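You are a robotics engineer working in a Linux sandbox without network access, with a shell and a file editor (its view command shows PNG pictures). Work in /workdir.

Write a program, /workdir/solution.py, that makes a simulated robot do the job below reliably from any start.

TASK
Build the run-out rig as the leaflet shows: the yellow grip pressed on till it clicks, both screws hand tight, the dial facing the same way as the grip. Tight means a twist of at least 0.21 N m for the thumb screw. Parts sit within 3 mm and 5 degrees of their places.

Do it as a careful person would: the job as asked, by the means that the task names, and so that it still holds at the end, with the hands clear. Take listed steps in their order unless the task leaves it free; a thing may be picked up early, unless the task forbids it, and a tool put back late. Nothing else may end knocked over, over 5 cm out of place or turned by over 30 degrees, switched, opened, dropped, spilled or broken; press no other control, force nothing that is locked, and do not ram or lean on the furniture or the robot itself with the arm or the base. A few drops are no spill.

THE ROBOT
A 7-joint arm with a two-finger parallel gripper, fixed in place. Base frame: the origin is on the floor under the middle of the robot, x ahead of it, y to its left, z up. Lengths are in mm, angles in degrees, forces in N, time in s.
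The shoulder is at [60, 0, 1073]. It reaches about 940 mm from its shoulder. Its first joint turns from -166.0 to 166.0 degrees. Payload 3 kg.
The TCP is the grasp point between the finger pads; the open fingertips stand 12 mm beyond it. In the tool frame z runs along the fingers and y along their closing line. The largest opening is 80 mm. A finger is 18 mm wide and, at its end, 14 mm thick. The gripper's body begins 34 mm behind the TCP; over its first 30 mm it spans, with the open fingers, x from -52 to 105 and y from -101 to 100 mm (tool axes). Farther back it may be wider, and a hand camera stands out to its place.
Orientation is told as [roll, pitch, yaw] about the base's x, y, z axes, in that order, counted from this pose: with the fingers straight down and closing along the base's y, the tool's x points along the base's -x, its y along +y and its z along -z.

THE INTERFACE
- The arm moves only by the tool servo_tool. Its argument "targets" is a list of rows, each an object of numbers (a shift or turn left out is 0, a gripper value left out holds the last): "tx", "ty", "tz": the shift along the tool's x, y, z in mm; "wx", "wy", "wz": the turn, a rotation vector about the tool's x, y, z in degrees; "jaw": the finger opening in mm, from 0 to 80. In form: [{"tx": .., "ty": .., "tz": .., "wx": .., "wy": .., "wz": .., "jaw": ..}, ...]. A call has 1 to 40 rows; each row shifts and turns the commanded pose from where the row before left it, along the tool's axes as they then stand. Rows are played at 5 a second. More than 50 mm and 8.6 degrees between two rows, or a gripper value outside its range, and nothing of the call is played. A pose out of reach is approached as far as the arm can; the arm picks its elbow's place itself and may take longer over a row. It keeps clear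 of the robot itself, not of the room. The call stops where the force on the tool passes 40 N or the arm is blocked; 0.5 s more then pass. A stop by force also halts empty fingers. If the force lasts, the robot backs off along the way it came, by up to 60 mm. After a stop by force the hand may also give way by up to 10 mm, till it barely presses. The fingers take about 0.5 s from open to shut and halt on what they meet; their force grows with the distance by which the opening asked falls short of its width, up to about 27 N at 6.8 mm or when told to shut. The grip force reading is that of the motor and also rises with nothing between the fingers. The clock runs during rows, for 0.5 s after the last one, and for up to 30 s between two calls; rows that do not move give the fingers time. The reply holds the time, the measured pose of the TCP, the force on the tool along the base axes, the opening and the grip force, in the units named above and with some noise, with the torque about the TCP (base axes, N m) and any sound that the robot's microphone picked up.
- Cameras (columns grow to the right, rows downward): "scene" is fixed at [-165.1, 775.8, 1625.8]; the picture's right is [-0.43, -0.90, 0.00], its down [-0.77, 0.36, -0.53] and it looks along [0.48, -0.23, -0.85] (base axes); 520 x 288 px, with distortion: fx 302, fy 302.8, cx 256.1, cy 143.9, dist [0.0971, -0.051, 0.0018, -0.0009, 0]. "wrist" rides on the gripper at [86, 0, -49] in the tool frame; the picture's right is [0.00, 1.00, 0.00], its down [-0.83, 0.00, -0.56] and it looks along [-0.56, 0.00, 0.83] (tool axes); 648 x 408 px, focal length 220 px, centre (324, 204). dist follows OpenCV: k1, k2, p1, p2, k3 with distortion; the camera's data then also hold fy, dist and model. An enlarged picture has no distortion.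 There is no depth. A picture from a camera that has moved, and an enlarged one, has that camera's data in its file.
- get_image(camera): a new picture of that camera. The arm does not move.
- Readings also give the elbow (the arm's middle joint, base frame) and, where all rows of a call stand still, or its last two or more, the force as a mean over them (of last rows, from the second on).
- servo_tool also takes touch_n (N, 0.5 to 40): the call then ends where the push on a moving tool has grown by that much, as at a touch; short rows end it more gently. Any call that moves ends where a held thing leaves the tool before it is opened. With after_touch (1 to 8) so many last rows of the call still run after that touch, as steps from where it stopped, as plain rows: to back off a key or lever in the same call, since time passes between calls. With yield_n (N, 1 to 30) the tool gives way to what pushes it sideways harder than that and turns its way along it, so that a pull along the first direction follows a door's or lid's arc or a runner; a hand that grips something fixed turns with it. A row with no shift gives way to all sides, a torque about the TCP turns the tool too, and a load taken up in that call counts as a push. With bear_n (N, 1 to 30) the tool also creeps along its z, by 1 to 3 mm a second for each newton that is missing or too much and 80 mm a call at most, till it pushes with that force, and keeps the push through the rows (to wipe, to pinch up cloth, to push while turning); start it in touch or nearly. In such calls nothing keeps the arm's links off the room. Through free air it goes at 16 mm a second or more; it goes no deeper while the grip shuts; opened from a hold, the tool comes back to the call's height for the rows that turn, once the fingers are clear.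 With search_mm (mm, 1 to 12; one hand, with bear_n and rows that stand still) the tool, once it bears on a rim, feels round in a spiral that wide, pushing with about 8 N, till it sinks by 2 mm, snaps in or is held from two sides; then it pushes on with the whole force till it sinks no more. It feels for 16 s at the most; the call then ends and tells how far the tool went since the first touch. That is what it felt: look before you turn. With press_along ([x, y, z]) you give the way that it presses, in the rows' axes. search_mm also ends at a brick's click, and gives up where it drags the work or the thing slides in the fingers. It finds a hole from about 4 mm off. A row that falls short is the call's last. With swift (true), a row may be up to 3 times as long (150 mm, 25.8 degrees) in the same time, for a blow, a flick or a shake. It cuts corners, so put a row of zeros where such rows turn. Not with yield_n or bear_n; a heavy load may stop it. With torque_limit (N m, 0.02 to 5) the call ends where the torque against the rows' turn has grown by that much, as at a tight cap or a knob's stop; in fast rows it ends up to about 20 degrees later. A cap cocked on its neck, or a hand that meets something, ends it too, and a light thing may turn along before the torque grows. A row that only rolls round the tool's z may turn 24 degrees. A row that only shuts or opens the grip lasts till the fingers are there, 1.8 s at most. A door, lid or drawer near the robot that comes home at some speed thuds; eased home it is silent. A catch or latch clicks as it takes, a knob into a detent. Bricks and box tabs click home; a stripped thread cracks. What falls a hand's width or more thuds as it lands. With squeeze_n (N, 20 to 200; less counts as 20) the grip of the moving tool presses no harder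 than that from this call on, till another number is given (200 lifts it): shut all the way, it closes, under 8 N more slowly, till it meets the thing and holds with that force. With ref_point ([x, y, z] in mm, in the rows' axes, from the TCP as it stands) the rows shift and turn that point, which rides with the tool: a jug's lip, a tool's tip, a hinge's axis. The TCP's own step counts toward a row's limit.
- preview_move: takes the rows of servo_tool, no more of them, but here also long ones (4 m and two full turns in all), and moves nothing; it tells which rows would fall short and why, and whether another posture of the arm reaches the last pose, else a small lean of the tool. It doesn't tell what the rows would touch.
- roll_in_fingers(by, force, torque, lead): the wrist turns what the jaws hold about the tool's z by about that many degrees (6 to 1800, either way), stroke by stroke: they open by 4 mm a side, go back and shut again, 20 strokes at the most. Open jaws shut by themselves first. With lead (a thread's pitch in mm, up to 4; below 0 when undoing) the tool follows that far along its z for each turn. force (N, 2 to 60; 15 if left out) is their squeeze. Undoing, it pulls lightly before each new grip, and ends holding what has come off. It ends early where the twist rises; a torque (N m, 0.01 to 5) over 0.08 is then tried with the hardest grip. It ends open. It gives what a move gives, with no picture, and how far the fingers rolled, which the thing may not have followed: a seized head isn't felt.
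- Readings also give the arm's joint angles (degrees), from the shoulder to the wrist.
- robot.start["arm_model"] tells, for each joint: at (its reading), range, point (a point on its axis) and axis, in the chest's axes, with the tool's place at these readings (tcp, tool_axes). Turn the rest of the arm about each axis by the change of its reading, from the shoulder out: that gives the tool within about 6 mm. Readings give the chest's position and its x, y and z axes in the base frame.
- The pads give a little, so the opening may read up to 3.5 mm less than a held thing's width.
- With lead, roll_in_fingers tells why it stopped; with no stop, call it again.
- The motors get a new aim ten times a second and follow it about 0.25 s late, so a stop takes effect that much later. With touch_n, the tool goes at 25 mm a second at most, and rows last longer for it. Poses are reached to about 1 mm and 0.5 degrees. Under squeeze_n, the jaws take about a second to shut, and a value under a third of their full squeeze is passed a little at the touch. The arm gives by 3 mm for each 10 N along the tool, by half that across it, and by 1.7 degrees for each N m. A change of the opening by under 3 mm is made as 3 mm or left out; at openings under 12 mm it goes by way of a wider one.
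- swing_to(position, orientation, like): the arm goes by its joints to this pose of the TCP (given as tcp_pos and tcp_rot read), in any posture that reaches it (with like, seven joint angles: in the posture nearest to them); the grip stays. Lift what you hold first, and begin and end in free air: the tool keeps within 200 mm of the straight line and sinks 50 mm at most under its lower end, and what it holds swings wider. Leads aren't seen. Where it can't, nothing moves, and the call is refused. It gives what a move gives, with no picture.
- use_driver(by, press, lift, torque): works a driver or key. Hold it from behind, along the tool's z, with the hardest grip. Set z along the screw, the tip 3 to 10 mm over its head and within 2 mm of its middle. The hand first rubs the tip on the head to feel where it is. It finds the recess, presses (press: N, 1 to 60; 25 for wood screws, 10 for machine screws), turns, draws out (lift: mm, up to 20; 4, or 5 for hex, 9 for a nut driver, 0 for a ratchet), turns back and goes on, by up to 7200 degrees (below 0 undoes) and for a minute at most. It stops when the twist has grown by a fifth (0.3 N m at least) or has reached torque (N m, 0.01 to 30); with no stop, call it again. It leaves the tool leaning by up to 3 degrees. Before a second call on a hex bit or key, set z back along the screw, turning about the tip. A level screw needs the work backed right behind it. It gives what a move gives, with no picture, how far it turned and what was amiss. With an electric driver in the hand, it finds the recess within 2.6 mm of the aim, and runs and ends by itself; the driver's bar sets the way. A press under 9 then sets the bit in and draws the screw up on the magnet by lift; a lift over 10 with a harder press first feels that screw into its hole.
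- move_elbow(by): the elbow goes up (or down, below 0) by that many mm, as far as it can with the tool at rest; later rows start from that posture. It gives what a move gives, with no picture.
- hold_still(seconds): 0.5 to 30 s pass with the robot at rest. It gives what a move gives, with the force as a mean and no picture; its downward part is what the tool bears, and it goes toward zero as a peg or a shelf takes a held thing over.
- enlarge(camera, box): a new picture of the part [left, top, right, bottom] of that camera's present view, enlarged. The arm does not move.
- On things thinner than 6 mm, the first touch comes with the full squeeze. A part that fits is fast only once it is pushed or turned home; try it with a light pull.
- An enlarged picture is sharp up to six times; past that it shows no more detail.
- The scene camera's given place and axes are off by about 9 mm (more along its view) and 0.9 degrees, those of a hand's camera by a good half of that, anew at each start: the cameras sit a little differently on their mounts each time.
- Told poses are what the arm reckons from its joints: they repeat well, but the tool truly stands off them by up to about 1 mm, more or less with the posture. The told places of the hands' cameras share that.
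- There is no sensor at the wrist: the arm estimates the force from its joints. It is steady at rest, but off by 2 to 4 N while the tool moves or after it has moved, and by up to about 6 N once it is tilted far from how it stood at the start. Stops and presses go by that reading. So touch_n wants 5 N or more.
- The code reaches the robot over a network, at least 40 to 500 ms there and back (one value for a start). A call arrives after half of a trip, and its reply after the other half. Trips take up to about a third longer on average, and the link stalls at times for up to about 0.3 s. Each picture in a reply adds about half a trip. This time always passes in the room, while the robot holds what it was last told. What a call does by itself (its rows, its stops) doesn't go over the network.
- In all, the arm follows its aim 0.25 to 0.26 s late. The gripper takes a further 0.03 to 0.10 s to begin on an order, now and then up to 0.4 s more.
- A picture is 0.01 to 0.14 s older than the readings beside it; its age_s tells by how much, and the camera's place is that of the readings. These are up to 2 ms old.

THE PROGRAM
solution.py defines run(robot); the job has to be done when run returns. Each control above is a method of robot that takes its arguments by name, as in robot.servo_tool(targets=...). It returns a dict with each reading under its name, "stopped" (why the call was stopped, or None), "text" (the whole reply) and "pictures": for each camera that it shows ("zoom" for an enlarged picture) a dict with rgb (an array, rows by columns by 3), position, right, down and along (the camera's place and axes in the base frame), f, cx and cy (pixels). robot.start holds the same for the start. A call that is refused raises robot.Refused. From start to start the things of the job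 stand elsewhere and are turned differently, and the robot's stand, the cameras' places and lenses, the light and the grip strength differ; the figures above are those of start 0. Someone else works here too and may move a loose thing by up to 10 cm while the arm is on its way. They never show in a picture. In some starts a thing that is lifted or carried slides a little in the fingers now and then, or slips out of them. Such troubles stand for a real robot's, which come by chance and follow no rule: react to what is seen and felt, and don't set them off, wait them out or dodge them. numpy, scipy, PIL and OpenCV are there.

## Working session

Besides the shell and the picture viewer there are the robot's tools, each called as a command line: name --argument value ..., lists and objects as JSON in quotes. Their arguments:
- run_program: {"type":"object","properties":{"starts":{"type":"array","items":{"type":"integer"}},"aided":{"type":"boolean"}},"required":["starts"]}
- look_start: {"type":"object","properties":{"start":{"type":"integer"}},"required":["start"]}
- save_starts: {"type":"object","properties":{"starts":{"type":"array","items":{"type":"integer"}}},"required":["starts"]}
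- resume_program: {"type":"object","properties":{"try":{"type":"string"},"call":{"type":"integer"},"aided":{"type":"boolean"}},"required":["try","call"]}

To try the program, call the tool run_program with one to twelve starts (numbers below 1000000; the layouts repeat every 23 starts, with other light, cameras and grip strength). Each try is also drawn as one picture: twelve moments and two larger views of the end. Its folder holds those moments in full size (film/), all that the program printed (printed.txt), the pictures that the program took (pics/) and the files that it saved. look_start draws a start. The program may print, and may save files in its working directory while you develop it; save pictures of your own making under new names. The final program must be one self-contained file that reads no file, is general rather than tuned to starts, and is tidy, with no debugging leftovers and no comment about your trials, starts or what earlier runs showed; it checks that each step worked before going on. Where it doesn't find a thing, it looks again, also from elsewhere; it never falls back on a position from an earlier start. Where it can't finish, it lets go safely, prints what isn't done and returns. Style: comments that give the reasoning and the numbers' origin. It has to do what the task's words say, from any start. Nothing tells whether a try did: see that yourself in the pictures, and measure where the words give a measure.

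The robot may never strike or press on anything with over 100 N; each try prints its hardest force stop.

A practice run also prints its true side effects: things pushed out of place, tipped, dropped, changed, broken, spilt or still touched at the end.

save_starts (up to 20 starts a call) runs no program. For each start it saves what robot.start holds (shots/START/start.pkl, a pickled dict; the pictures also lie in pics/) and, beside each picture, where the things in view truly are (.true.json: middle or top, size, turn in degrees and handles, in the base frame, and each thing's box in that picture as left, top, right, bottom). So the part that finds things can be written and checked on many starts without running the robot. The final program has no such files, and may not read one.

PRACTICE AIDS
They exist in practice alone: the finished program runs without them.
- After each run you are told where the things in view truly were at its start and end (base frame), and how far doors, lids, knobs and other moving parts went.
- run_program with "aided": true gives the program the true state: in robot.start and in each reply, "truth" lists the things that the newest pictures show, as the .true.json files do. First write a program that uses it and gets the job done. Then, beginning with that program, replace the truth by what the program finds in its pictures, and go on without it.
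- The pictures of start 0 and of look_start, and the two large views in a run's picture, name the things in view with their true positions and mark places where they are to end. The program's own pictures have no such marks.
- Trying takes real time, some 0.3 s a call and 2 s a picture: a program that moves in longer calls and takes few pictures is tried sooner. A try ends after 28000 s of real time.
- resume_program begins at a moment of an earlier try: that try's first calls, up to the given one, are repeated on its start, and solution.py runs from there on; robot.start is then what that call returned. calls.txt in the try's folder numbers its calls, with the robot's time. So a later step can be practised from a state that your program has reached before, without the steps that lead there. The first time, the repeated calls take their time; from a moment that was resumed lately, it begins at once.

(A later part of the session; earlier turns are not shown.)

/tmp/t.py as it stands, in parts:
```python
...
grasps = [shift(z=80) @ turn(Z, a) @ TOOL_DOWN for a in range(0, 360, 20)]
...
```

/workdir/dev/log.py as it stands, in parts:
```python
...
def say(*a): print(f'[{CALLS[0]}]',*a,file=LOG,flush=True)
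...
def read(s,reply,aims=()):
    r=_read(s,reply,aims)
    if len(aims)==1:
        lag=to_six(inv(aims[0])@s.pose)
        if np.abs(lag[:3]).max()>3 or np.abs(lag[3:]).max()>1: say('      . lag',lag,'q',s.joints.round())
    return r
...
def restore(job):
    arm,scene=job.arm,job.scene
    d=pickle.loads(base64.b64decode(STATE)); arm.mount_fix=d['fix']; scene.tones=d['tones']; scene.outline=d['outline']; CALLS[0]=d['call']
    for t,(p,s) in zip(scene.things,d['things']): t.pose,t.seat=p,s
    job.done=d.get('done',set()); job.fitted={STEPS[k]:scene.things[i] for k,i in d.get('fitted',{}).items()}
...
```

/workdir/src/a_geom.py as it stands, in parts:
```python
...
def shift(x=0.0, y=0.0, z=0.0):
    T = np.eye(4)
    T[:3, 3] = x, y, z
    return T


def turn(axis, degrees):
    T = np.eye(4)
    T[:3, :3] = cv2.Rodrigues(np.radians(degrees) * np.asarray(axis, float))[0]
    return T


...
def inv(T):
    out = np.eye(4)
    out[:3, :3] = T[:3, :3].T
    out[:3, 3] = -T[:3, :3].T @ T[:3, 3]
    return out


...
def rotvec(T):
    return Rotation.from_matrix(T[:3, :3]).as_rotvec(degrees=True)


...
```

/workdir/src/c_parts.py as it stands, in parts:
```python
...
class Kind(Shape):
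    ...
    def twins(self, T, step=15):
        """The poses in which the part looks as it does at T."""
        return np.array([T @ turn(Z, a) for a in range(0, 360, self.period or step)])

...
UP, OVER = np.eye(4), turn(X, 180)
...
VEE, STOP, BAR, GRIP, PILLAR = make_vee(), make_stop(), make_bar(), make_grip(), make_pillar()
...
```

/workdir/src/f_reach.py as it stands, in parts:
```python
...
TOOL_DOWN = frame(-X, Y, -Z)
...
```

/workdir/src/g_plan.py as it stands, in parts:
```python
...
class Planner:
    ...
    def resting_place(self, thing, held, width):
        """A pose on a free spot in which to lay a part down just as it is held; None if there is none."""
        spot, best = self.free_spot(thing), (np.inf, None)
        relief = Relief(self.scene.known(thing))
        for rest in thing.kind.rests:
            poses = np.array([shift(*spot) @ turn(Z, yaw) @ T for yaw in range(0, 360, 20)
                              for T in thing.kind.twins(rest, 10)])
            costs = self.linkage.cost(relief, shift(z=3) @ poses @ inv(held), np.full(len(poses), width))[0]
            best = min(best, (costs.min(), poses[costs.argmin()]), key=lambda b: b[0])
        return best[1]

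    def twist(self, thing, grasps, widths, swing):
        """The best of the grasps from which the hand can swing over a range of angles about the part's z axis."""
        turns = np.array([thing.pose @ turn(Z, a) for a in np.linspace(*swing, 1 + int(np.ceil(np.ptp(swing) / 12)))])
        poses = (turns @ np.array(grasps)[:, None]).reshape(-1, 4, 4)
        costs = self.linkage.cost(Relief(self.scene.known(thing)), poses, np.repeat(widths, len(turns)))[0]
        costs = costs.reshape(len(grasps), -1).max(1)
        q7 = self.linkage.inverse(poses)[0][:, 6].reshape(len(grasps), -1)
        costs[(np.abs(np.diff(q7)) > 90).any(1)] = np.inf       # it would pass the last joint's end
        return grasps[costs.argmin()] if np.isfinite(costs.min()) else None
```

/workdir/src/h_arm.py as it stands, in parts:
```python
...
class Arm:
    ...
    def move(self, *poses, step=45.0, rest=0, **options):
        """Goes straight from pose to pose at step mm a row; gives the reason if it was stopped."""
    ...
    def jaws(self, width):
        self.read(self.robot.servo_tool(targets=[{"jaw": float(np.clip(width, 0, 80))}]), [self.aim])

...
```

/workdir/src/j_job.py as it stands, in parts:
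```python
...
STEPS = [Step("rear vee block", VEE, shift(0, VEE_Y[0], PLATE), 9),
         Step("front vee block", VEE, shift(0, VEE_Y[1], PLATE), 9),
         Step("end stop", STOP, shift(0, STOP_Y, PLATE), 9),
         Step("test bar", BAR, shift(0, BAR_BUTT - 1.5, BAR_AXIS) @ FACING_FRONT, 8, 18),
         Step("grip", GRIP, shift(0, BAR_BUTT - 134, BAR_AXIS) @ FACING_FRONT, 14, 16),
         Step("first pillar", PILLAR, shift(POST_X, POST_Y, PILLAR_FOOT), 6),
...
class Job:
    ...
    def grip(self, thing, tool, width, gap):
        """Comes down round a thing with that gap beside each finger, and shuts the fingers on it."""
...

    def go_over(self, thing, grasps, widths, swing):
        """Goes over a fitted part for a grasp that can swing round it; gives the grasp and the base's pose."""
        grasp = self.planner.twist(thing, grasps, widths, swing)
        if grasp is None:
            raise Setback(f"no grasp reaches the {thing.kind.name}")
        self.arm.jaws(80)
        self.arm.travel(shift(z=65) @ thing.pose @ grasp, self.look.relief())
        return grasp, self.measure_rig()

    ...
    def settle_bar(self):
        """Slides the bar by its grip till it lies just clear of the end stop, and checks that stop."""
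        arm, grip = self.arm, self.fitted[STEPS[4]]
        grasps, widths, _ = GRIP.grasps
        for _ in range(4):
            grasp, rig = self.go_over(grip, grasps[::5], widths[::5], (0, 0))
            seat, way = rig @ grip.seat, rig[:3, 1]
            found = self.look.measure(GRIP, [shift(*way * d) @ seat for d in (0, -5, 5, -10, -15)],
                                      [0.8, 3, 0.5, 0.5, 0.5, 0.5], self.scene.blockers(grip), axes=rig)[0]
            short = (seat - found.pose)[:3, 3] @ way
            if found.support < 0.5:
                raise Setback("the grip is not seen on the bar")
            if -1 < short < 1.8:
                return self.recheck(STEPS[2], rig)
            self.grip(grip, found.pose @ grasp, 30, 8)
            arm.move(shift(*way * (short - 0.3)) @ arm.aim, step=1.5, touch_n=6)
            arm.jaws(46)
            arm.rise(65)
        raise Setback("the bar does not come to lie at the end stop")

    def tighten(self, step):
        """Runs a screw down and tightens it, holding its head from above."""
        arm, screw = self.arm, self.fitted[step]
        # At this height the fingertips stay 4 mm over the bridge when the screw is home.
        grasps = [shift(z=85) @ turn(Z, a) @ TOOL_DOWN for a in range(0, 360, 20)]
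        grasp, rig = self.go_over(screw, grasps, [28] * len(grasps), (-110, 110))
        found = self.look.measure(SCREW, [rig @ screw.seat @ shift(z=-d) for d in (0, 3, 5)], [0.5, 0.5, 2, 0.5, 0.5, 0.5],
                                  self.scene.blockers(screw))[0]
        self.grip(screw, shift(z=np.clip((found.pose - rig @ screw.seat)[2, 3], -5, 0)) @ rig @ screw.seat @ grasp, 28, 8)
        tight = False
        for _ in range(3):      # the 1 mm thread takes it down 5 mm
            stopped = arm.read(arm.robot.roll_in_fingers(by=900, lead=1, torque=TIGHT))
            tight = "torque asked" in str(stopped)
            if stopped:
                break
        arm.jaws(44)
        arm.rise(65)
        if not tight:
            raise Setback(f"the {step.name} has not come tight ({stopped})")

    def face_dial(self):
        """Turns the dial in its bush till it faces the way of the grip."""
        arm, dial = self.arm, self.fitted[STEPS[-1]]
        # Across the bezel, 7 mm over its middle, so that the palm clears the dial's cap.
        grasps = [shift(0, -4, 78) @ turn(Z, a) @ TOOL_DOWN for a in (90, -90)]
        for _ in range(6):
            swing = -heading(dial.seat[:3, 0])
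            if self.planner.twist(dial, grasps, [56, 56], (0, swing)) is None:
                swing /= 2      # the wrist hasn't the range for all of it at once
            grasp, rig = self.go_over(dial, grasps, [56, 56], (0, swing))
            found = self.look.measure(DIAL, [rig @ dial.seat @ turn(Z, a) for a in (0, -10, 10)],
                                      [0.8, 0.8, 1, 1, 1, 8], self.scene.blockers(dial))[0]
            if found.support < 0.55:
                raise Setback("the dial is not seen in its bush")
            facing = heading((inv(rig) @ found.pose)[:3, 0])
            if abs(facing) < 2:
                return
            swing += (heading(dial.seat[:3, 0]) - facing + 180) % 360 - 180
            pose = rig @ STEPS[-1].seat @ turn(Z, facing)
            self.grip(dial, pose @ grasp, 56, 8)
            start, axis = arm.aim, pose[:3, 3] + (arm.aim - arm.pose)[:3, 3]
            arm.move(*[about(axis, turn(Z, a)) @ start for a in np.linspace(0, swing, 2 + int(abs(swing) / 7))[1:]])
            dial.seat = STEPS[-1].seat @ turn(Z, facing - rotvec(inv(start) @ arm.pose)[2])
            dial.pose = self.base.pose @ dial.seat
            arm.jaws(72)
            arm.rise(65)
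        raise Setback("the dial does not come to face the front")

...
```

```bash
cd /workdir; cat dev/build.py dev/log.py dev/h1.py dev/plan.py dev/tools.py; cat /tmp/t.py; ls dev/scenes
```

```text
# usage: build.py [harness.py] [state.pkl] : concatenates src (+ a practice harness, + a saved state) into solution.py
import glob,sys,base64
s=''.join(open(f).read() for f in sorted(glob.glob('/workdir/src/[a-z]_*.py')))
if len(sys.argv)>1:
    st=base64.b64encode(open(sys.argv[2],'rb').read()).decode() if len(sys.argv)>2 else ''
    s+=f'\n\nSTATE="{st}"\n'+open('/workdir/dev/log.py').read()+open(sys.argv[1]).read()
compile(s,'solution.py','exec'); open('/workdir/solution.py','w').write(s)
import pickle,base64,time,functools
np.set_printoptions(precision=1,suppress=True,linewidth=200)
LOG=open('log.txt','w'); CALLS=[0]; T0=time.time()
def say(*a): print(f'[{CALLS[0]}]',*a,file=LOG,flush=True)
_print=print
class Spy:
    def __init__(s,r): s.r=r; s.start=r.start; s.Refused=r.Refused
    def __getattr__(s,n):
        def f(**k):
            CALLS[0]+=1; rep=getattr(s.r,n)(**k)
            if 'tcp_pos' in rep:
                extra=[l for l in rep['text'].split('\n') if not l.split(':')[0] in ('clock','tcp_pos','tcp_rot','force','mean force','torque','width','grasp_force','joint angles','elbow','chest position','chest axes') and not l.startswith('joints allow')]
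                ex='|'.join(extra).replace("the force on the tool changed by as much as was asked; the commanded pose now lies on the row's line, as far along as the tool got",'TOUCH')
                say('      .',n[:5],len(k.get('targets',[])),*[f'{a}={b:.3g}' for a,b in k.items() if a not in('targets','like','position','orientation')],'t',rep['clock'],'p',rep['tcp_pos'],'F',rep['force'],'w',rep['width'],ex[:400])
            return rep
        return f
_init=Arm.__init__
def init(s,robot): _init(s,Spy(robot))
Arm.__init__=init
_read=Arm.read
def read(s,reply,aims=()):
    r=_read(s,reply,aims)
    if len(aims)==1:
        lag=to_six(inv(aims[0])@s.pose)
        if np.abs(lag[:3]).max()>3 or np.abs(lag[3:]).max()>1: say('      . lag',lag,'q',s.joints.round())
    return r
Arm.read=read
def save(name,job):
    arm,scene=job.arm,job.scene
    pickle.dump(dict(fix=arm.mount_fix,tones=scene.tones,outline=scene.outline,things=[(t.pose,t.seat) for t in scene.things],call=CALLS[0],
        done=job.done,fitted={STEPS.index(k):scene.things.index(t) for k,t in job.fitted.items()}),open(f'{name}.pkl','wb')); say('SAVED',name,f'real {time.time()-T0:.0f} cpu {time.process_time():.0f}')
def restore(job):
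    arm,scene=job.arm,job.scene
    d=pickle.loads(base64.b64decode(STATE)); arm.mount_fix=d['fix']; scene.tones=d['tones']; scene.outline=d['outline']; CALLS[0]=d['call']
    for t,(p,s) in zip(scene.things,d['things']): t.pose,t.seat=p,s
    job.done=d.get('done',set()); job.fitted={STEPS[k]:scene.things[i] for k,i in d.get('fitted',{}).items()}
def show(view,items,tag='',blockers=()):
    im=view.rgb[:,:,::-1].copy()
    for shape,T in items:
        for u,v in view.edges(shape,T,blockers)[1]: cv2.circle(im,(int(round(u*16)),int(round(v*16))),10,(255,0,255),-1,cv2.LINE_AA,4)
    cv2.putText(im,f'{CALLS[0]} {tag}',(4,396),0,.7,(0,255,255),2); cv2.imwrite(f'o{CALLS[0]:03d}.jpg',im)
    pickle.dump((cv2.imencode('.jpg',view.rgb[:,:,::-1],[1,96])[1],view.pose,view.f,view.centre,getattr(view,'tool',None),[(k.name,T) for k,T in items],[(k.name,T) for k,T in list(blockers)+view.blockers]),open(f'v{CALLS[0]:03d}.pkl','wb'))
_measure=Lookout.measure
def measure(s,kind,starts,doubt,blockers,**o):
    f,c,v=_measure(s,kind,starts,doubt,blockers,**o); A=o.get('axes',starts[0]); piv=o.get('pivot',carry(starts[0],kind.middle))
    L=frame(*A[:3,:3].T,piv); show(v,[(kind,f.pose)],f'{kind.name} {f.support:.2f} {c:.2f}',blockers)
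    say('  measure','held' if 'pivot' in o else '',kind.name,f'sup {f.support:.2f} n {f.count} col {c:.2f}',to_six(inv(L)@f.pose@inv(starts[0])@L)); return f,c,v
Lookout.measure=measure
_rate=Scene.rate; _confirm=Lookout.confirm
def confirm(s,thing):
    def rate(sc,t,poses,views):
        r=_rate(sc,t,poses,views)
        if t is thing:
            m,f=r[0]; show(views[0],[(t.kind,f.pose)],f'confirm {m:.2f} {f.support:.2f}',sc.blockers(t)); say('  confirm',t.kind.name,f'merit {m:.2f} sup {f.support:.2f} n {f.count}',carry(f.pose,t.kind.middle)-t.middle)
        return r
    Scene.rate=rate
    try: return _confirm(s,thing)
    finally: Scene.rate=_rate
Lookout.confirm=confirm
_place=Lookout.place
def place(s,thing,views):
    r=_place(s,thing,views)
    if r: m,f=s.scene.rate(thing,[thing.pose],views)[0]
    say('  place',thing.kind.name,(thing.middle,thing.pose[:3,2],f'{m:.2f} {f.support:.2f}') if r else 'NOT FOUND'); return r
Lookout.place=place
def trace(cls,name,fmt):
    old=getattr(cls,name)
    def f(s,*a,**k):
        t=time.process_time(); r=old(s,*a,**k); say(' ',name,*fmt(s,r,*a),f'cpu {time.process_time()-t:.1f}'); return r
    setattr(cls,name,f)
trace(Job,'next_carry',lambda s,r,step:(step.name,r[0].kind.name,f'cost {r[1].cost:.1f} final {r[1].final} w {r[1].width} rel {r[1].release} tilts {angle((r[0].pose@r[1].grasp)[:3,2],-Z):.0f} {angle((r[1].goal@r[1].grasp)[:3,2],-Z):.0f} goal',r[1].goal[:3,3]))
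trace(Job,'grip',lambda s,r,thing,tool,width,gap:(f'w {s.arm.width} of {width} gap {gap}',to_six(inv(tool)@s.arm.pose)))
trace(Arm,'home_in',lambda s,r,goal,way,marks,tip=(0,0,0):('miss',carry(s.pose,tip)-carry(goal,tip)+marks[-1]*way,'q',s.joints.round()))
for n in('slide_in','press_on'): trace(Job,n,lambda s,r,step,tool,aim,way:(r,f'gap {(tool-s.arm.pose)[:3,3]@way:.1f}',(s.arm.pose-tool)[:3,3]))
trace(Lookout,'calibrate',lambda s,r:(to_six(s.arm.mount_fix),))
_sb=Setback.__init__
def sb(s,*a): _sb(s,*a); say('SETBACK',*a)
Setback.__init__=sb

import traceback
_tasks=Job.tasks; SKIP=[]
def tasks(s):
    def wrap(i,name,act):
        def f():
            say('=====',name); act()
            if name.split()[0]!='fitting': s.done.add(name)
            save(f't{i:02d}',s)
        return f
    return [(n,st,wrap(i,n,a)) for i,(n,st,a) in enumerate(_tasks(s)) if not any(k in n for k in SKIP)]
Job.tasks=tasks
_run=run
def run(robot):
    job=Job(robot); restore(job); arm=job.arm
    for k,t in ((0,12),(1,13),(2,6),(3,11),(4,7),(5,9),(6,10),(7,4)): job.fitted[STEPS[k]]=job.scene.things[t]
    screw=job.fitted[STEPS[9]]
    grasps = [shift(z=80) @ turn(Z, a) @ TOOL_DOWN for a in range(0, 360, 20)]
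    grasp,rig=job.go_over(screw,grasps,[28]*18,(-110,110)); job.grip(screw,rig@screw.seat@grasp,28,8)
    s0=arm.aim; p0=arm.pose
    for a in (0,1,2,3,4,5,6,8,10,13,16,20,25,30,40,50,60,75):
        arm.move(s0@turn(Z,a),rest=2); say('twist',a,rotvec(inv(p0)@arm.pose)[2].round(1),arm.reply['torque'],arm.reply.get('heard'))
    arm.jaws(44); arm.rise(65)
    job.settle_bar()
    job.install(STEPS[10]); job.install(STEPS[11]); save('dial',job)
    job.face_dial(); job.inspect(); job.clear_hand()
exec(open('/workdir/dev/tools.py').read())
import time
L=Linkage(pickle.load(open('shots/0/start.pkl','rb')))
STEPS=[(VEE,shift(0,31,20)),(VEE,shift(0,-41,20)),(STOP,shift(0,61,20)),(BAR,shift(0,53,46.4)@FACING_FRONT),(GRIP,shift(0,-81,46.4)@FACING_FRONT),(PILLAR,shift(55,-5,14)),(PILLAR,shift(-55,-5,14)),(BRIDGE,shift(0,-5,67)),(SCREW,shift(55,-5,14)),(SCREW,shift(-55,-5,14)),(BUSH,shift(0,-5,68)),(DIAL,shift(0,-5,54))]
def tilt(T): return round(angle(T[:3,2],-Z))
for run in [RUNS[int(a)] for a in sys.argv[1:]]:
    d=pickle.load(open(f'/tmp/scene_{run}.pkl','rb')); sc=Scene(); sc.tones,sc.outline,fix=d[-3:]
    for t,(n,p) in zip(sc.things,d): t.pose=p
    P=Planner(L,sc); B=sc.all(BASE)[0].pose; out=[]; t0=time.time()
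    for kind,seat in STEPS:
        th=[t for t in sc.all(kind) if t.seat is None][0]; o=kind.name[:4]
        goals=kind.twins(B@seat) if kind is not DIAL else SCREW.twins(B@seat,30)
        for k in range(3):
            tr=P.transfer(th,goals,-20*B[:3,1] if kind is GRIP else None)
            if tr is None: o+=' NONE'; break
            o+=f' {tilt(tr.start@tr.grasp)}>{tilt(tr.goal@tr.grasp)}({tr.cost:.1f})'; th.pose=tr.goal
            if tr.final: break
        th.pose=B@seat; th.seat=seat
        if ' 0>0(0' not in o: out.append(o)
    print(run[9:],round(time.time()-t0),'|'.join(out),flush=True)
import glob, json, os, sys, pickle
for _f in sorted(glob.glob('/workdir/src/[a-y]_*.py')): exec(compile(open(_f).read(), _f, 'exec'))
np.set_printoptions(precision=2, suppress=True, linewidth=170)
def load(f, fix=np.eye(4)):
    c={a:(np.array(b) if isinstance(b,list) else b) for a,b in json.load(open(f[:-3]+'json')).items()}
    c['rgb']=cv2.imread(f)[:,:,::-1]; v=View(c,fix); v.file=f; return v
def pics(run, kind='zoom'): return sorted(glob.glob(f'/workdir/runs/{run}/pics/*_{kind}.png'))
def overlay(view, items, k=2, crop=None):
    im=cv2.resize(view.rgb[:,:,::-1],None,fx=k,fy=k,interpolation=cv2.INTER_CUBIC)
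    for shape,T in items:
        _,px,_=view.edges(shape,T)
        for u,v in (px+.5)*k-.5: cv2.circle(im,(int(round(u*16)),int(round(v*16))),14,(255,0,255),-1,cv2.LINE_AA,4)
    return im
def sheet(ims, cols, out='/workdir/pics/m.png'):
    H=max(i.shape[0] for i in ims); W=max(i.shape[1] for i in ims); rows=(len(ims)+cols-1)//cols
    M=np.zeros((rows*H,cols*W,3),np.uint8)
    for k,im in enumerate(ims): M[k//cols*H:k//cols*H+im.shape[0],k%cols*W:k%cols*W+im.shape[1]]=im
    cv2.imwrite(out,M)
def rectify(view, T, x0,x1,y0,y1, k=10, grid=5):
    xs=x0+(np.arange(int((x1-x0)*k))+.5)/k; ys=y1-(np.arange(int((y1-y0)*k))+.5)/k
    P=np.stack([*np.meshgrid(xs,ys),np.zeros((len(ys),len(xs)))],-1)
    im=cv2.remap(view.rgb[:,:,::-1].copy(),view.project(carry(T,P)).astype(np.float32),None,cv2.INTER_CUBIC)
    if grid:
        for x in np.arange(np.ceil(x0/grid)*grid,x1,grid):
            for y in np.arange(np.ceil(y0/grid)*grid,y1,grid):
                cv2.circle(im,(int((x-x0)*k),int((y1-y)*k)),2 if x==0 or y==0 else 1,(255,0,255),-1)
            if x%(2*grid)==0: cv2.putText(im,f'{x:.0f}',(int((x-x0)*k)-6,10),0,.35,(0,255,255),1)
        for y in np.arange(np.ceil(y0/grid)*grid,y1,grid):
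            if y%(2*grid)==0: cv2.putText(im,f'{y:.0f}',(0,int((y1-y)*k)+4),0,.35,(0,255,255),1)
    return im
def truth(run): 
    d={}
    for t in json.load(open(f'/workdir/runs/{run}/truth0.json')): d[(t['name'],tuple(t['centre']))]=t
    return list(d.values())
RUNS=[f'010_start{s}' for s in (0,1,2,26,4,5,6,7,8,32)]+[f'011_start{s}' for s in range(10,18)]
NAMES={'rig base':BASE,'vee block':VEE,'end stop':STOP,'test bar':BAR,'bridge pillar':PILLAR,'gauge bridge':BRIDGE,'brass bush':BUSH,'dial gauge':DIAL,'turning grip':GRIP,'thumb screw':SCREW,'dial block':BLACK_BLOCK,'pillar block':WHITE_BLOCK,'leaflet':LEAFLET}
def survey(run):
    log=json.load(open(f'/workdir/runs/{run}/log.json')); V=[load(f) for f in pics(run)]
    return [v for v,l in zip(V,log) if l[0]=='s'],[v for v,l in zip(V,log) if l[0]=='c']
def calibrated(run):
    S,C=survey(run); d=pickle.load(open(f'/tmp/scene_{run}.pkl','rb')); sc=Scene(); sc.tones,sc.outline,fix=d[-3:]
    for v in S+C: v.pose=v.told@fix
    return S,C,sc,d[:-3]
import os; os.chdir('/tmp')
exec(open('/workdir/solution.py').read())
st=pickle.load(open('/workdir/shots/5/start.pkl','rb'))
class R: start=st; Refused=Exception
job=Job(R); restore(job)
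print([(i,t.kind.name,None if t.seat is None else t.seat[:3,3]) for i,t in enumerate(job.scene.things)])
screw=job.fitted[STEPS[9]]
grasps = [shift(z=80) @ turn(Z, a) @ TOOL_DOWN for a in range(0, 360, 20)]
print(job.planner.twist(screw,grasps,[28]*18,(-110,110)))
g,w,_=GRIP.grasps; grip=job.scene.all(GRIP)[0]; G=job.planner.twist(grip,g[::5],w[::5],(0,0)); print(G,(grip.pose@G)[:3,2])
print(job.planner.resting_place(screw,inv(grasps[0]),28))
scene_010_start0.pkl
scene_010_start1.pkl
scene_010_start2.pkl
scene_010_start26.pkl
scene_010_start32.pkl
scene_010_start4.pkl
scene_010_start5.pkl
scene_010_start6.pkl
scene_010_start7.pkl
scene_010_start8.pkl
scene_011_start10.pkl
scene_011_start11.pkl
scene_011_start12.pkl
scene_011_start13.pkl
scene_011_start14.pkl
scene_011_start15.pkl
scene_011_start16.pkl
scene_011_start17.pkl
```

```bash
cd /workdir; python3 - <<'E'
import re
p='src/j_job.py'; s=open(p).read()
s=s.replace("""        grasps, widths, _ = GRIP.grasps
        for _ in range(4):
            grasp, rig = self.go_over(grip, grasps[::5], widths[::5], (0, 0))
""","""        grasps = [T @ shift(z=9) @ turn(Y, tilt) @ TOOL_DOWN for T in GRIP.twins(UP) for tilt in range(0, 360, 10)]
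        for _ in range(4):
            grasp, rig = self.go_over(grip, grasps, 30, (0, 0))
""")
s=s.replace("def go_over(self, thing, grasps, widths, swing)","def go_over(self, thing, grasps, width, swing)").replace("self.planner.twist(thing, grasps, widths, swing)","self.planner.twist(thing, grasps, width, swing)")
s=s.replace("[28] * len(grasps)","28").replace("[56, 56]","56")
open(p,'w').write(s)
p='src/g_plan.py'; s=open(p).read()
s=s.replace("def twist(self, thing, grasps, widths, swing)","def twist(self, thing, grasps, width, swing)").replace("np.repeat(widths, len(turns))","np.full(len(poses), width)")
open(p,'w').write(s)
E
sed -i 's/\[28\]\*18/28/' dev/h1.py /tmp/t.py
sed -i 's/^g,w,_=GRIP.grasps; grip=job.scene.all(GRIP)\[0\]; G=job.planner.twist(grip,g\[::5\],w\[::5\],(0,0))/g=[T @ shift(z=9) @ turn(Y, tilt) @ TOOL_DOWN for T in GRIP.twins(UP) for tilt in range(0, 360, 10)]; grip=job.scene.all(GRIP)[0]; G=job.planner.twist(grip,g,30,(0,0))/' /tmp/t.py
python3 dev/build.py dev/h1.py runs/018_start5/tight.pkl; OMP_NUM_THREADS=1 python3 /tmp/t.py
```

```text
[(0, 'leaflet', None), (1, 'base', None), (2, 'white block', None), (3, 'black block', None), (4, 'bridge', array([ 0., -5., 67.])), (5, 'dial', None), (6, 'end stop', array([ 0., 61., 20.])), (7, 'grip', array([  0. , -81. ,  46.5])), (8, 'bush', None), (9, 'pillar', array([55., -5., 14.])), (10, 'pillar', array([-55.,  -5.,  14.])), (11, 'test bar', array([ 0. , 51.8, 46.5])), (12, 'vee block', array([ 0., 31., 20.])), (13, 'vee block', array([  0., -41.,  20.])), (14, 'thumb screw', array([-55.,  -5.,  14.])), (15, 'thumb screw', array([55., -5., 14.]))]
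[[ 0.5  0.9  0.   0. ]
 [ 0.9 -0.5  0.   0. ]
 [ 0.   0.  -1.  80. ]
 [ 0.   0.   0.   1. ]]
[[-0.  1. -0.  0.]
 [-0. -0. -1.  0.]
 [-1.  0.  0.  9.]
 [ 0.  0.  0.  1.]] [ 0.  0. -1.]
None
```

resume_program --try "018_start5" --call 242

```text
start 5: the program ran to its end; ended at 711 s after 151 calls; force stops 0; side effects: none; picture: runs/019_start5/film.png
truly, at the start (base frame, mm): rig base middle [500.0, 183.0, 754.0], turned 178.0 degrees; vee block middle [510.0, 384.0, 756.0], turned 168.0 degrees; vee block middle [572.0, 341.0, 756.0], turned 80.0 degrees; end stop middle [741.0, 254.0, 759.0], turned 128.0 degrees; test bar middle [722.0, 491.0, 818.0], turned -108.0 degrees; bridge pillar middle [592.0, 468.0, 769.0], turned -16.0 degrees; bridge pillar middle [489.0, 532.0, 769.0], turned -44.0 degrees; gauge bridge middle [450.0, -157.0, 746.0], turned -75.0 degrees; brass bush middle [372.0, 460.0, 751.0], turned 28.0 degrees; dial gauge middle [676.0, 148.0, 750.0], turned -66.0 degrees; turning grip middle [668.0, 233.0, 749.0], turned 168.0 degrees; thumb screw middle [473.0, 13.0, 749.0], turned 28.0 degrees; thumb screw middle [580.0, -278.0, 749.0], turned -97.0 degrees; pillar block middle [700.0, 420.0, 755.0], turned -108.0 degrees
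truly, at the end (base frame, mm): rig base middle [500.0, 183.0, 754.0], turned 178.0 degrees; vee block middle [499.0, 152.0, 776.0], turned 178.0 degrees; vee block middle [502.0, 224.0, 776.0], turned 177.0 degrees; end stop middle [498.0, 122.0, 779.0], turned 178.0 degrees; test bar middle [501.0, 204.0, 786.0], turned -2.0 degrees; bridge pillar middle [556.0, 186.0, 783.0], turned 10.0 degrees; bridge pillar middle [446.0, 190.0, 783.0], turned -153.0 degrees; gauge bridge middle [501.0, 188.0, 812.0], turned 178.0 degrees; brass bush middle [501.0, 188.0, 818.0], turned 50.0 degrees; dial gauge middle [500.0, 188.0, 846.0], turned 177.0 degrees; turning grip middle [504.0, 273.0, 786.0], turned 178.0 degrees; thumb screw middle [446.0, 190.0, 798.0], turned -75.0 degrees; thumb screw middle [555.0, 186.0, 793.0], turned 178.0 degrees; pillar block middle [699.0, 420.0, 755.0], turned -108.0 degrees; leaflet middle [902.0, 148.0, 873.0], turned -83.0 degrees
The second screw may not be in its seat.
The test bar may not be in its seat.
```

```bash
cd /workdir; cat > dev/lg.sh <<'E'
#!/bin/bash
grep -v '\. servo [0-9]* t .* w [0-9.]* $' runs/$1/log.txt | grep -v 'touch_n=10 t .* w [0-9.]* $' | grep -v '\. enlar'
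E
chmod +x dev/lg.sh; dev/lg.sh 019_start5 | cut -c1-220
```

```text
[245]   measure  base sup 0.82 n 246 col 0.69 [-1.3  0.6 -0.2 -0.   0.   0.1]
[246]   measure  bridge sup 0.86 n 252 col 0.76 [-0.5  0.7 -0.4  0.   0.  -0.1]
[250]   home_in miss [0.3 0.5 1.3] q [ 21.  18.  -1. 131.   0.  32. -53.] cpu 0.0
[251]       . servo 5 touch_n=8 t 531.1 p [556.9, 184.4, 834.5] F [0.2, 0.8, -0.1] w 44.0 
[252]   grip w 27.2 of 28 gap 8 [ 0.5  1.8 -0.5  0.1  0.4  0. ] cpu 0.0
[253] twist 0 0.0 [-0.04, 0.43, 0.09] None
[254] twist 1 0.7 [-0.06, 0.11, 0.29] None
[255] twist 2 1.9 [-0.06, -0.28, 0.14] None
[256] twist 3 2.7 [-0.1, -0.39, 0.18] None
[257] twist 4 3.8 [0.11, 0.24, 0.02] None
[258] twist 5 4.9 [0.18, -0.15, 0.0] None
[259] twist 6 5.7 [0.31, 0.25, 0.09] None
[260] twist 8 7.6 [0.2, 0.16, 0.22] None
[261] twist 10 9.7 [0.05, 0.2, 0.26] None
[262] twist 13 12.2 [0.11, 0.27, 0.37] None
[263] twist 16 15.4 [0.21, 0.48, 0.22] None
[264] twist 20 19.1 [0.19, 0.03, 0.48] None
[265] twist 25 24.5 [0.29, 0.22, 0.25] None
[266] twist 30 29.5 [0.02, 0.07, 0.29] None
[267] twist 40 39.7 [0.33, 0.33, 0.39] None
[268] twist 50 49.6 [-0.04, 0.09, 0.42] None
[269] twist 60 59.7 [0.3, 0.22, 0.2] None
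[270] twist 75 74.4 [0.2, 0.0, 0.23] None
[275]   measure  base sup 0.77 n 76 col 0.44 [-1.9 -0.1 -0.  -0.   0.   0. ]
[276]   measure  bridge sup 0.85 n 148 col 0.81 [-0.4 -0.  -0.4  0.   0.   0. ]
[277]   measure  grip sup 0.78 n 146 col 0.76 [-0.2 -4.1 -0.   0.   0.   0. ]
[281]   home_in miss [-0.4  0.2  0.7] q [ 33.  23.  -1. 132.   1.  25. -57.] cpu 0.0
[282]       . servo 5 touch_n=8 t 569.1 p [505.4, 277.6, 786.7] F [0.7, 1.1, 0.4] w 46.0 
[283]   grip w 29.0 of 30 gap 8 [-0.2  0.6 -0.4  0.1 -0.   0.3] cpu 0.0
[284]       . servo 3 touch_n=6 t 571.8 p [505.7, 273.8, 786.6] F [-0.2, 1.2, -0.6] w 29.0 
[289]   measure  base sup 0.79 n 75 col 0.44 [-1.7  0.2 -0.2  0.   0.   0.2]
[290]   measure  bridge sup 0.82 n 146 col 0.84 [-0.3 -0.1 -0.3  0.   0.   0. ]
[291]   measure  grip sup 0.81 n 143 col 0.75 [-0.3 -0.1  0.   0.1  0.   0. ]
[292]   measure  end stop sup 0.00 n 0 col 0.00 [ 0.  0.  0. -0. -0. -0.]
[294]   measure  base sup 0.71 n 284 col 0.75 [-0.1  0.2  0.5  0.   0.   0.2]
[295]   measure  bridge sup 0.70 n 249 col 0.76 [ 0.4  1.4 -0.5  0.  -0.  -0.1]
[296]   measure  end stop sup 0.86 n 126 col 0.88 [ 0.7 -0.5  0.2 -1.5  0.6 -1.2]
[296]   next_carry bush bush cost 0.4 final True w 22 rel 40.0 tilts 0 0 goal [500.4 188.2 807.4] cpu 0.5
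[299]   confirm bush merit 1.24 sup 0.77 n 154 [0.4 1.3 0.1]
[303]   home_in miss [-0.  -0.2  0.1] q [ 49.  30.   6. 124.  -8.  26. -63.] cpu 0.0
[304]       . servo 5 touch_n=8 t 593.7 p [372.7, 461.0, 765.2] F [1.6, -0.3, 0.2] w 40.0 
[305]   grip w 20.9 of 22 gap 9.0 [ 0.4  0.2  0.  -0.3  0.3 -0. ] cpu 0.0
[308]   measure held bush sup 0.83 n 110 col 0.44 [-0.  -0.4 -0.1  0.3 -0.4  0. ]
[309]   measure  base sup 0.89 n 205 col 0.46 [-1.3 -0.5 -0.1  0.   0.   0.1]
[310]   measure  bridge sup 0.86 n 244 col 0.72 [-0.4  0.3 -0.5 -0.   0.  -0.1]
[315]   home_in miss [-0.3 -0.1  1. ] q [  16.   13.    7.  142.   -5.   26. -120.] cpu 0.0
[317]       . servo 6 touch_n=10 t 608.5 p [502.1, 188.4, 841.0] F [-0.3, -0.4, 0.8] w 20.9 stopped in row 4: TOUCH
[318]       . servo 1 touch_n=18 t 609.3 p [502.2, 188.4, 841.1] F [-2.4, 0.5, 1.3] w 20.9 
[319]       . servo 6 touch_n=18 t 611.3 p [502.6, 188.4, 841.7] F [-1.8, 0.6, 3.6] w 20.9 stopped in row 6: TOUCH
[319]   slide_in False gap 10.0 [ 0.3  0.6 10. ] cpu 0.0
[321]   measure held bush sup 0.84 n 112 col 0.42 [ 0.3 -0.2 -0.3  0.2 -0.2  0. ]
[326]   home_in miss [0.2 0.1 1.9] q [  16.   13.    7.  141.   -6.   26. -120.] cpu 0.0
[327]       . lag [ 0.1 -0.2 -4.3 -0.1 -0.1 -0.1] q [  16.   14.    7.  141.   -6.   26. -120.]
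[328]       . servo 6 touch_n=10 t 620.2 p [503.1, 187.5, 842.3] F [-0.9, 0.1, 0.5] w 20.9 stopped in row 4: TOUCH
[329]       . servo 1 touch_n=18 t 621.0 p [503.3, 187.5, 842.5] F [-0.6, 0.1, 0.2] w 20.9 
[329]       . lag [ 0.  -0.3 -4.2 -0.1 -0.2 -0.1] q [  15.   14.    7.  141.   -6.   26. -120.]
[330]       . servo 6 touch_n=18 t 623.0 p [503.0, 187.4, 841.7] F [-0.2, 0.3, -1.5] w 20.8 stopped in row 6: TOUCH
[330]   slide_in False gap 10.4 [-0.2  0.4 10.4] cpu 0.0
[332]   measure held bush sup 0.84 n 110 col 0.49 [ 0.2  0.  -0.2 -0.  -1.4 -0. ]
[333]       . lag [ 0.2 -0.7 -3.  -0.2  0.1 -0. ] q [  16.   11.    7.  142.   -8.   27. -118.]
[336]       . lag [-0.2 -0.6 -3.2 -0.2 -0.  -0. ] q [  16.   12.    7.  142.   -9.   26. -117.]
[337]       . lag [ 0.6 -0.6 -3.1 -0.2 -0.  -0. ] q [  16.   13.    7.  142.   -9.   25. -117.]
[337]   home_in miss [ 0.6 -0.2  3.1] q [  16.   13.    7.  142.   -9.   25. -117.] cpu 0.0
[339]       . lag [ 0.5 -0.8 -3.3 -0.2 -0.  -0. ] q [  16.   15.    6.  142.  -10.   23. -116.]
[339]   slide_in True gap 1.8 [0.3 0.2 1.8] cpu 0.0
[340]       . lag [ 0.5 -0.8 -3.4 -0.2 -0.  -0. ] q [  16.   15.    6.  142.  -10.   23. -116.]
[341]       . lag [-0.1  0.1 -3.6 -0.2  0.1 -0. ] q [  15.    4.    8.  142.   -5.   33. -120.]
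[342]       . lag [-0.2 -0.  -3.5 -0.2  0.1 -0. ] q [  15.    4.    8.  142.   -6.   33. -120.]
[343]   measure  bush sup 0.87 n 144 col 0.83 [ 0.1 -0.4  1.4  0.2  0.4 -0. ]
[343]   next_carry dial dial cost 4.5 final True w 56 rel 74.0 tilts 27 63 goal [500.4 188.2 793.4] cpu 3.8
[344]       . lag [-0.2 -0.  -3.5 -0.2  0.1 -0. ] q [  15.    4.    8.  142.   -6.   33. -120.]
[346]   confirm dial merit 1.35 sup 0.82 n 314 [-0.6 -1.5  0.2]
[350]   home_in miss [-0.   0.7  3.1] q [ 22.  58. -10.  69.   4.  80. -11.] cpu 0.0
[351]       . servo 5 touch_n=8 t 652.3 p [695.0, 155.8, 760.0] F [1.7, 0.4, 2.3] w 73.8 
[352]   grip w 55.1 of 56 gap 9.0 [ 1.2 -0.1 -2.4  0.4  0.1  0.3] cpu 0.0
[355]   measure held dial sup 0.84 n 303 col 0.00 [ 0.1 -0.8 -0.   0.1  0.4 -0.8]
[356]   measure  base sup 0.00 n 0 col 0.00 [-0.2 -0.4 -0.1 -0.   0.   0.1]
[357]   measure  bridge sup 0.75 n 106 col 0.54 [-0.4 -1.5 -0.1 -0.   0.   0.4]
[362]   home_in miss [-0.2 -0.4  3.4] q [  -2.   46.   26.   85.   -1.  114. -159.] cpu 0.0
[364]   slide_in True gap 1.4 [-0.3 -0.2  1.4] cpu 0.0
[368]   measure  dial sup 0.82 n 144 col 0.00 [ 0.8  0.1 -0.6 -0.5  0.1  0.6]
[368] SAVED dial real 1037 cpu 10
[370]       . lag [ 0.1 -0.2 -3.1  0.2  0.1  0.2] q [ 14.   1.  10. 140.  -0.  40.  16.]
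[371]   measure  base sup 0.87 n 198 col 0.71 [-0.8  0.5 -0.  -0.   0.   0.2]
[372]   measure  bridge sup 0.75 n 102 col 0.62 [ 0.2  0.1 -0.   0.   0.   0. ]
[373]   measure  dial sup 0.83 n 237 col 0.02 [0.2 0.2 0.1 0.1 0.4 0.6]
[374]       . lag [ 0.2 -0.1 -3.   0.2  0.1  0.2] q [ 14.   1.  10. 140.  -0.  40.  16.]
[375]       . lag [ 0.5 -0.2 -3.1  0.2  0.1  0. ] q [ 14.   3.   9. 140.  -1.  37.  15.]
[377]   home_in miss [0.1 0.2 2.9] q [ 14.   6.   9. 140.  -2.  34.  16.] cpu 0.0
[378]       . servo 5 touch_n=8 t 690.9 p [505.0, 188.3, 874.4] F [-0.1, -0.2, 1.3] w 72.0 
[378]       . lag [ 0.1  0.3 -3.1  0.2  0.1  0. ] q [ 14.   9.   9. 141.  -3.  30.  16.]
[379]       . lag [ 0.1  0.3 -3.3  0.2  0.1  0. ] q [ 14.   9.   9. 141.  -3.  30.  16.]
[379]   grip w 55.0 of 56 gap 8 [-0.1  0.1 -3.3  0.2  0.1  0. ] cpu 0.0
[380]       . lag [-0.8  0.5 -3.1  0.2  0.1  0.3] q [  5.   9.  18. 141.  -6.  30. -60.]
[381]       . lag [-0.8  0.5 -3.1  0.2  0.1  0.3] q [  5.   9.  18. 141.  -6.  30. -60.]
[385]   measure  base sup 0.73 n 210 col 0.77 [-1.4 -0.  -0.2 -0.   0.   0.1]
[386]   measure  bridge sup 0.80 n 166 col 0.68 [ 0.2  0.2 -0.1 -0.   0.   0. ]
[387]   measure  dial sup 0.82 n 236 col 0.00 [0.1 0.3 0.1 0.4 0.1 0.4]
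```

View /workdir/runs/019_start5/film.png

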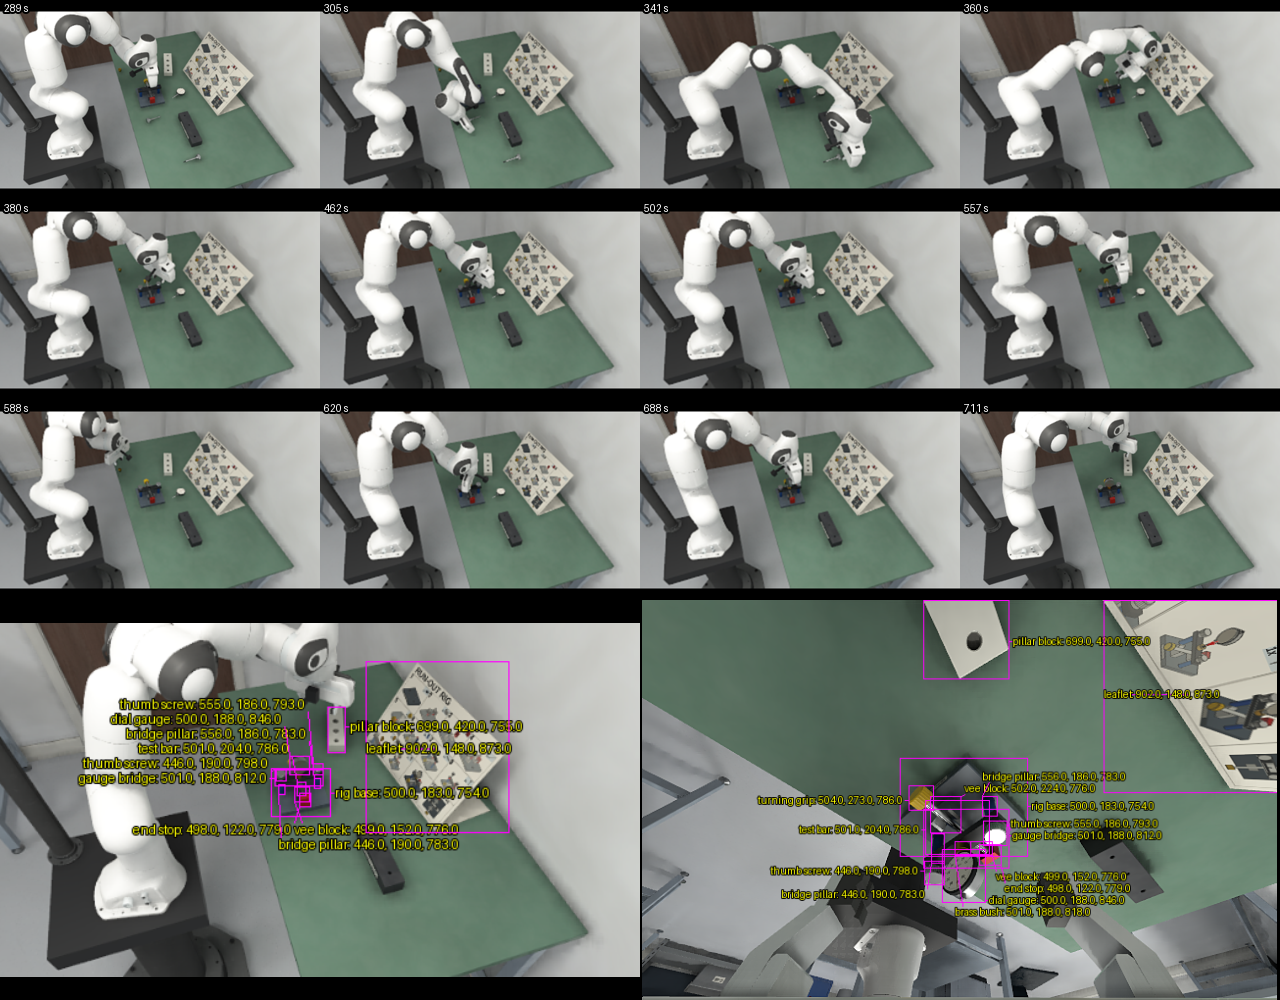

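```bash
cd /workdir; ls runs/018_start5 runs/019_start5 | head -80; cat runs/018_start5/printed.txt | tail; grep -n "roll" -A3 runs/018_start5/log.txt | cut -c1-500; tail -5 runs/018_start5/calls.txt
```

```text
runs/018_start5:
calls.txt
film
film.png
log.txt
o175.jpg
o184.jpg
o185.jpg
o186.jpg
o197.jpg
o200.jpg
o209.jpg
o210.jpg
o211.jpg
o222.jpg
o224.jpg
o225.jpg
o233.jpg
o235.jpg
o237.jpg
o239.jpg
o242.jpg
o245.jpg
o254.jpg
o255.jpg
o256.jpg
o267.jpg
o270.jpg
o279.jpg
o280.jpg
o281.jpg
o292.jpg
o294.jpg
o295.jpg
o296.jpg
o298.jpg
o299.jpg
o300.jpg
pics
preroll.pkl
printed.txt
solution.py
step10.pkl
step8.pkl
step9.pkl
tight.pkl
v175.pkl
v184.pkl
v185.pkl
v186.pkl
v197.pkl
v200.pkl
v209.pkl
v210.pkl
v211.pkl
v222.pkl
v224.pkl
v225.pkl
v233.pkl
v235.pkl
v237.pkl
v239.pkl
v242.pkl
v245.pkl
v254.pkl
v255.pkl
v256.pkl
v267.pkl
v270.pkl
v279.pkl
v280.pkl
v281.pkl
v292.pkl
v294.pkl
v295.pkl
v296.pkl
v298.pkl
v299.pkl
v300.pkl

  File "solution.py", line 1715, in run
    job.install(STEPS[11]); save('step11',job)
    ~~~~~~~~~~~^^^^^^^^^^^
  File "solution.py", line 1612, in install
    self.check(thing, step, rig @ inv(self.base.pose) @ plan.goal)
    ~~~~~~~~~~^^^^^^^^^^^^^^^^^^^^^^^^^^^^^^^^^^^^^^^^^^^^^^^^^^^^
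  File "solution.py", line 1452, in check
    raise Setback(f"the {step.name} is not in its seat")
<run_path>.Setback: the dial is not in its seat
76:[231] SAVED preroll real 195 cpu 5
77:[232]       . roll_ 0 by=540 lead=1 torque=0.3 t 422.6 p [555.2, 185.7, 837.0] F [0.6, 1.7, 0.1] w 42.2 fingers rolled: 540.0|strokes: 5
78:[232] ['chest position: [0.1, 0.1, 1072.9]', 'chest axes: [[1.0, 0.0, 0.0], [0.0, 1.0, 0.0], [0.0, 0.0, 1.0]]', 'fingers rolled: 540.0', 'strokes: 5'] None [-0.19, 0.13, -0.04]
79-[232] at [0.2 0.9 1.7 0.4 0.3 0.2] [ 30.1  20.2  -9.  131.3   5.5  29.  -16. ]
80-[233]   measure  thumb screw sup 0.71 n 146 col 0.82 [-0.1  0.1 -2.2 -1.1  0.8  0. ]
81:[234]       . roll_ 0 by=540 lead=1 torque=0.3 t 462.0 p [555.4, 185.9, 835.4] F [1.3, -0.3, 0.2] w 42.3 fingers rolled: 540.0|strokes: 5
82:[234] ['chest position: [0.1, 0.1, 1072.9]', 'chest axes: [[1.0, 0.0, 0.0], [0.0, 1.0, 0.0], [0.0, 0.0, 1.0]]', 'fingers rolled: 540.0', 'strokes: 5'] None [0.17, 0.23, 0.09]
83-[234] at [-0.   1.   3.3  0.6  0.8  0.3] [ 26.2  20.4  -5.2 131.1   2.2  29.3 -13.4]
84-[235]   measure  thumb screw sup 0.69 n 127 col 0.80 [-0.3  0.5 -3.7 -0.8 -0.1  0. ]
85:[236]       . roll_ 0 by=540 lead=1 torque=0.3 t 501.8 p [555.6, 186.1, 834.5] F [0.5, -0.7, 0.4] w 42.3 fingers rolled: 540.0|strokes: 5
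86:[236] ['chest position: [0.1, 0.1, 1072.9]', 'chest axes: [[1.0, 0.0, 0.0], [0.0, 1.0, 0.0], [0.0, 0.0, 1.0]]', 'fingers rolled: 540.0', 'strokes: 5'] None [0.05, 0.09, -0.03]
87-[236] at [-0.3  1.1  4.2  1.7  0.4  0.8] [ 28.5  20.5  -7.3 131.4   1.7  28.3 -12. ]
88-[237]   measure  thumb screw sup 0.68 n 126 col 0.82 [-0.2  0.6 -5.1 -0.9 -0.2  0. ]
89:[238]       . roll_ 0 by=540 lead=1 torque=0.3 t 517.5 p [555.5, 186.0, 834.4] F [1.0, -0.4, -0.1] w 42.3 fingers rolled: 56.0|strokes: 2|stopped: the twist at the wrist rose to the torque asked for
90:[238] ['chest axes: [[1.0, 0.0, 0.0], [0.0, 1.0, 0.0], [0.0, 0.0, 1.0]]', 'fingers rolled: 56.0', 'strokes: 2', 'stopped: the twist at the wrist rose to the torque asked for'] the twist at the wrist rose to the torque asked for [0.21, 0.05, 0.02]
91-[238] at [-0.2  1.   4.3  1.   0.6 16. ] [ 29.   20.6  -7.8 131.1   3.4  29.    1.6]
92-[239]   measure  thumb screw sup 0.66 n 127 col 0.79 [-0.   0.6 -5.2 -0.7  0.1  0. ]
93-[240]       . servo 1 t 518.5 p [555.5, 186.0, 834.4] F [1.0, -0.2, -0.1] w 42.3 
296 595.4 s enlarge
297 599.1 s servo_tool
298 599.2 s enlarge
299 599.4 s enlarge
300 599.6 s enlarge
```

```bash
cd /workdir; cat > dev/h2.py <<'E'
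def run(robot):
    job=Job(robot); restore(job); arm=job.arm
    for k,t in ((0,12),(1,13),(2,6),(3,11),(4,7),(5,9),(6,10),(7,4)): job.fitted[STEPS[k]]=job.scene.things[t]
    screw=job.fitted[STEPS[9]]
    def tr():
        r=robot.get_image(camera='wrist'); out=[]
        for t in r['truth']:
            if t['name'] in('thumb screw','rig base') : out.append({k:v for k,v in t.items() if k in('centre','turn','yaw','yaw_deg','middle','top')} if 0 else (t['name'][:3],t.get('centre'),[v for k,v in t.items() if 'yaw' in k or 'turn' in k]))
        return out
    def tq(n=8): 
        a=np.array([robot.hold_still(seconds=0.5)['torque'] for _ in range(n)]); return f'{a[:,2].mean():.3f} sd {a[:,2].std():.3f}'
    say(robot.get_image(camera='wrist')['truth'])
    grasps = [shift(z=80) @ turn(Z, a) @ TOOL_DOWN for a in range(0, 360, 20)]
    grasp,rig=job.go_over(screw,grasps,28,(-110,110)); say('before',tq(),tr()); job.grip(screw,rig@screw.seat@grasp,28,8)
    s0=arm.aim; p0=arm.pose
    for a in (0,4,10,20,35,25,10,-10,-30,-60,-40,-20,-10,0,10,20):
        arm.move(s0@turn(Z,a),rest=1); say('twist',a,rotvec(inv(p0)@arm.pose)[2].round(1),tq(),arm.reply['grasp_force'],tr())
    arm.jaws(44); say('open',tq(),tr())
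E
python3 dev/build.py dev/h2.py runs/018_start5/tight.pkl
```

```text
(no output)
```

resume_program --try "018_start5" --call 242 --aided true

```text
start 5: the program ran to its end; ended at 713 s after 190 calls; force stops 0; side effects: none; picture: runs/020_start5/film.png
truly, at the start (base frame, mm): rig base middle [500.0, 183.0, 754.0], turned 178.0 degrees; vee block middle [510.0, 384.0, 756.0], turned 168.0 degrees; vee block middle [572.0, 341.0, 756.0], turned 80.0 degrees; end stop middle [741.0, 254.0, 759.0], turned 128.0 degrees; test bar middle [722.0, 491.0, 818.0], turned -108.0 degrees; bridge pillar middle [592.0, 468.0, 769.0], turned -16.0 degrees; bridge pillar middle [489.0, 532.0, 769.0], turned -44.0 degrees; gauge bridge middle [450.0, -157.0, 746.0], turned -75.0 degrees; brass bush middle [372.0, 460.0, 751.0], turned 28.0 degrees; dial gauge middle [676.0, 148.0, 750.0], turned -66.0 degrees; turning grip middle [668.0, 233.0, 749.0], turned 168.0 degrees; thumb screw middle [473.0, 13.0, 749.0], turned 28.0 degrees; thumb screw middle [580.0, -278.0, 749.0], turned -97.0 degrees; pillar block middle [700.0, 420.0, 755.0], turned -108.0 degrees
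truly, at the end (base frame, mm): rig base middle [500.0, 183.0, 754.0], turned 178.0 degrees; vee block middle [499.0, 152.0, 776.0], turned 178.0 degrees; vee block middle [502.0, 224.0, 776.0], turned 178.0 degrees; end stop middle [498.0, 122.0, 779.0], turned 178.0 degrees; test bar middle [502.0, 207.0, 786.0], turned -2.0 degrees; bridge pillar middle [556.0, 185.0, 783.0], turned 10.0 degrees; bridge pillar middle [446.0, 190.0, 783.0], turned -152.0 degrees; gauge bridge middle [501.0, 188.0, 812.0], turned 178.0 degrees; brass bush middle [372.0, 460.0, 751.0], turned 28.0 degrees; dial gauge middle [676.0, 148.0, 750.0], turned -66.0 degrees; turning grip middle [505.0, 276.0, 786.0], turned 178.0 degrees; thumb screw middle [446.0, 190.0, 798.0], turned -75.0 degrees; thumb screw middle [556.0, 186.0, 793.0], turned -162.0 degrees; pillar block middle [699.0, 420.0, 755.0], turned -108.0 degrees; dial block middle [637.0, -115.0, 761.0], turned -90.0 degrees; leaflet middle [902.0, 148.0, 873.0], turned -83.0 degrees
```

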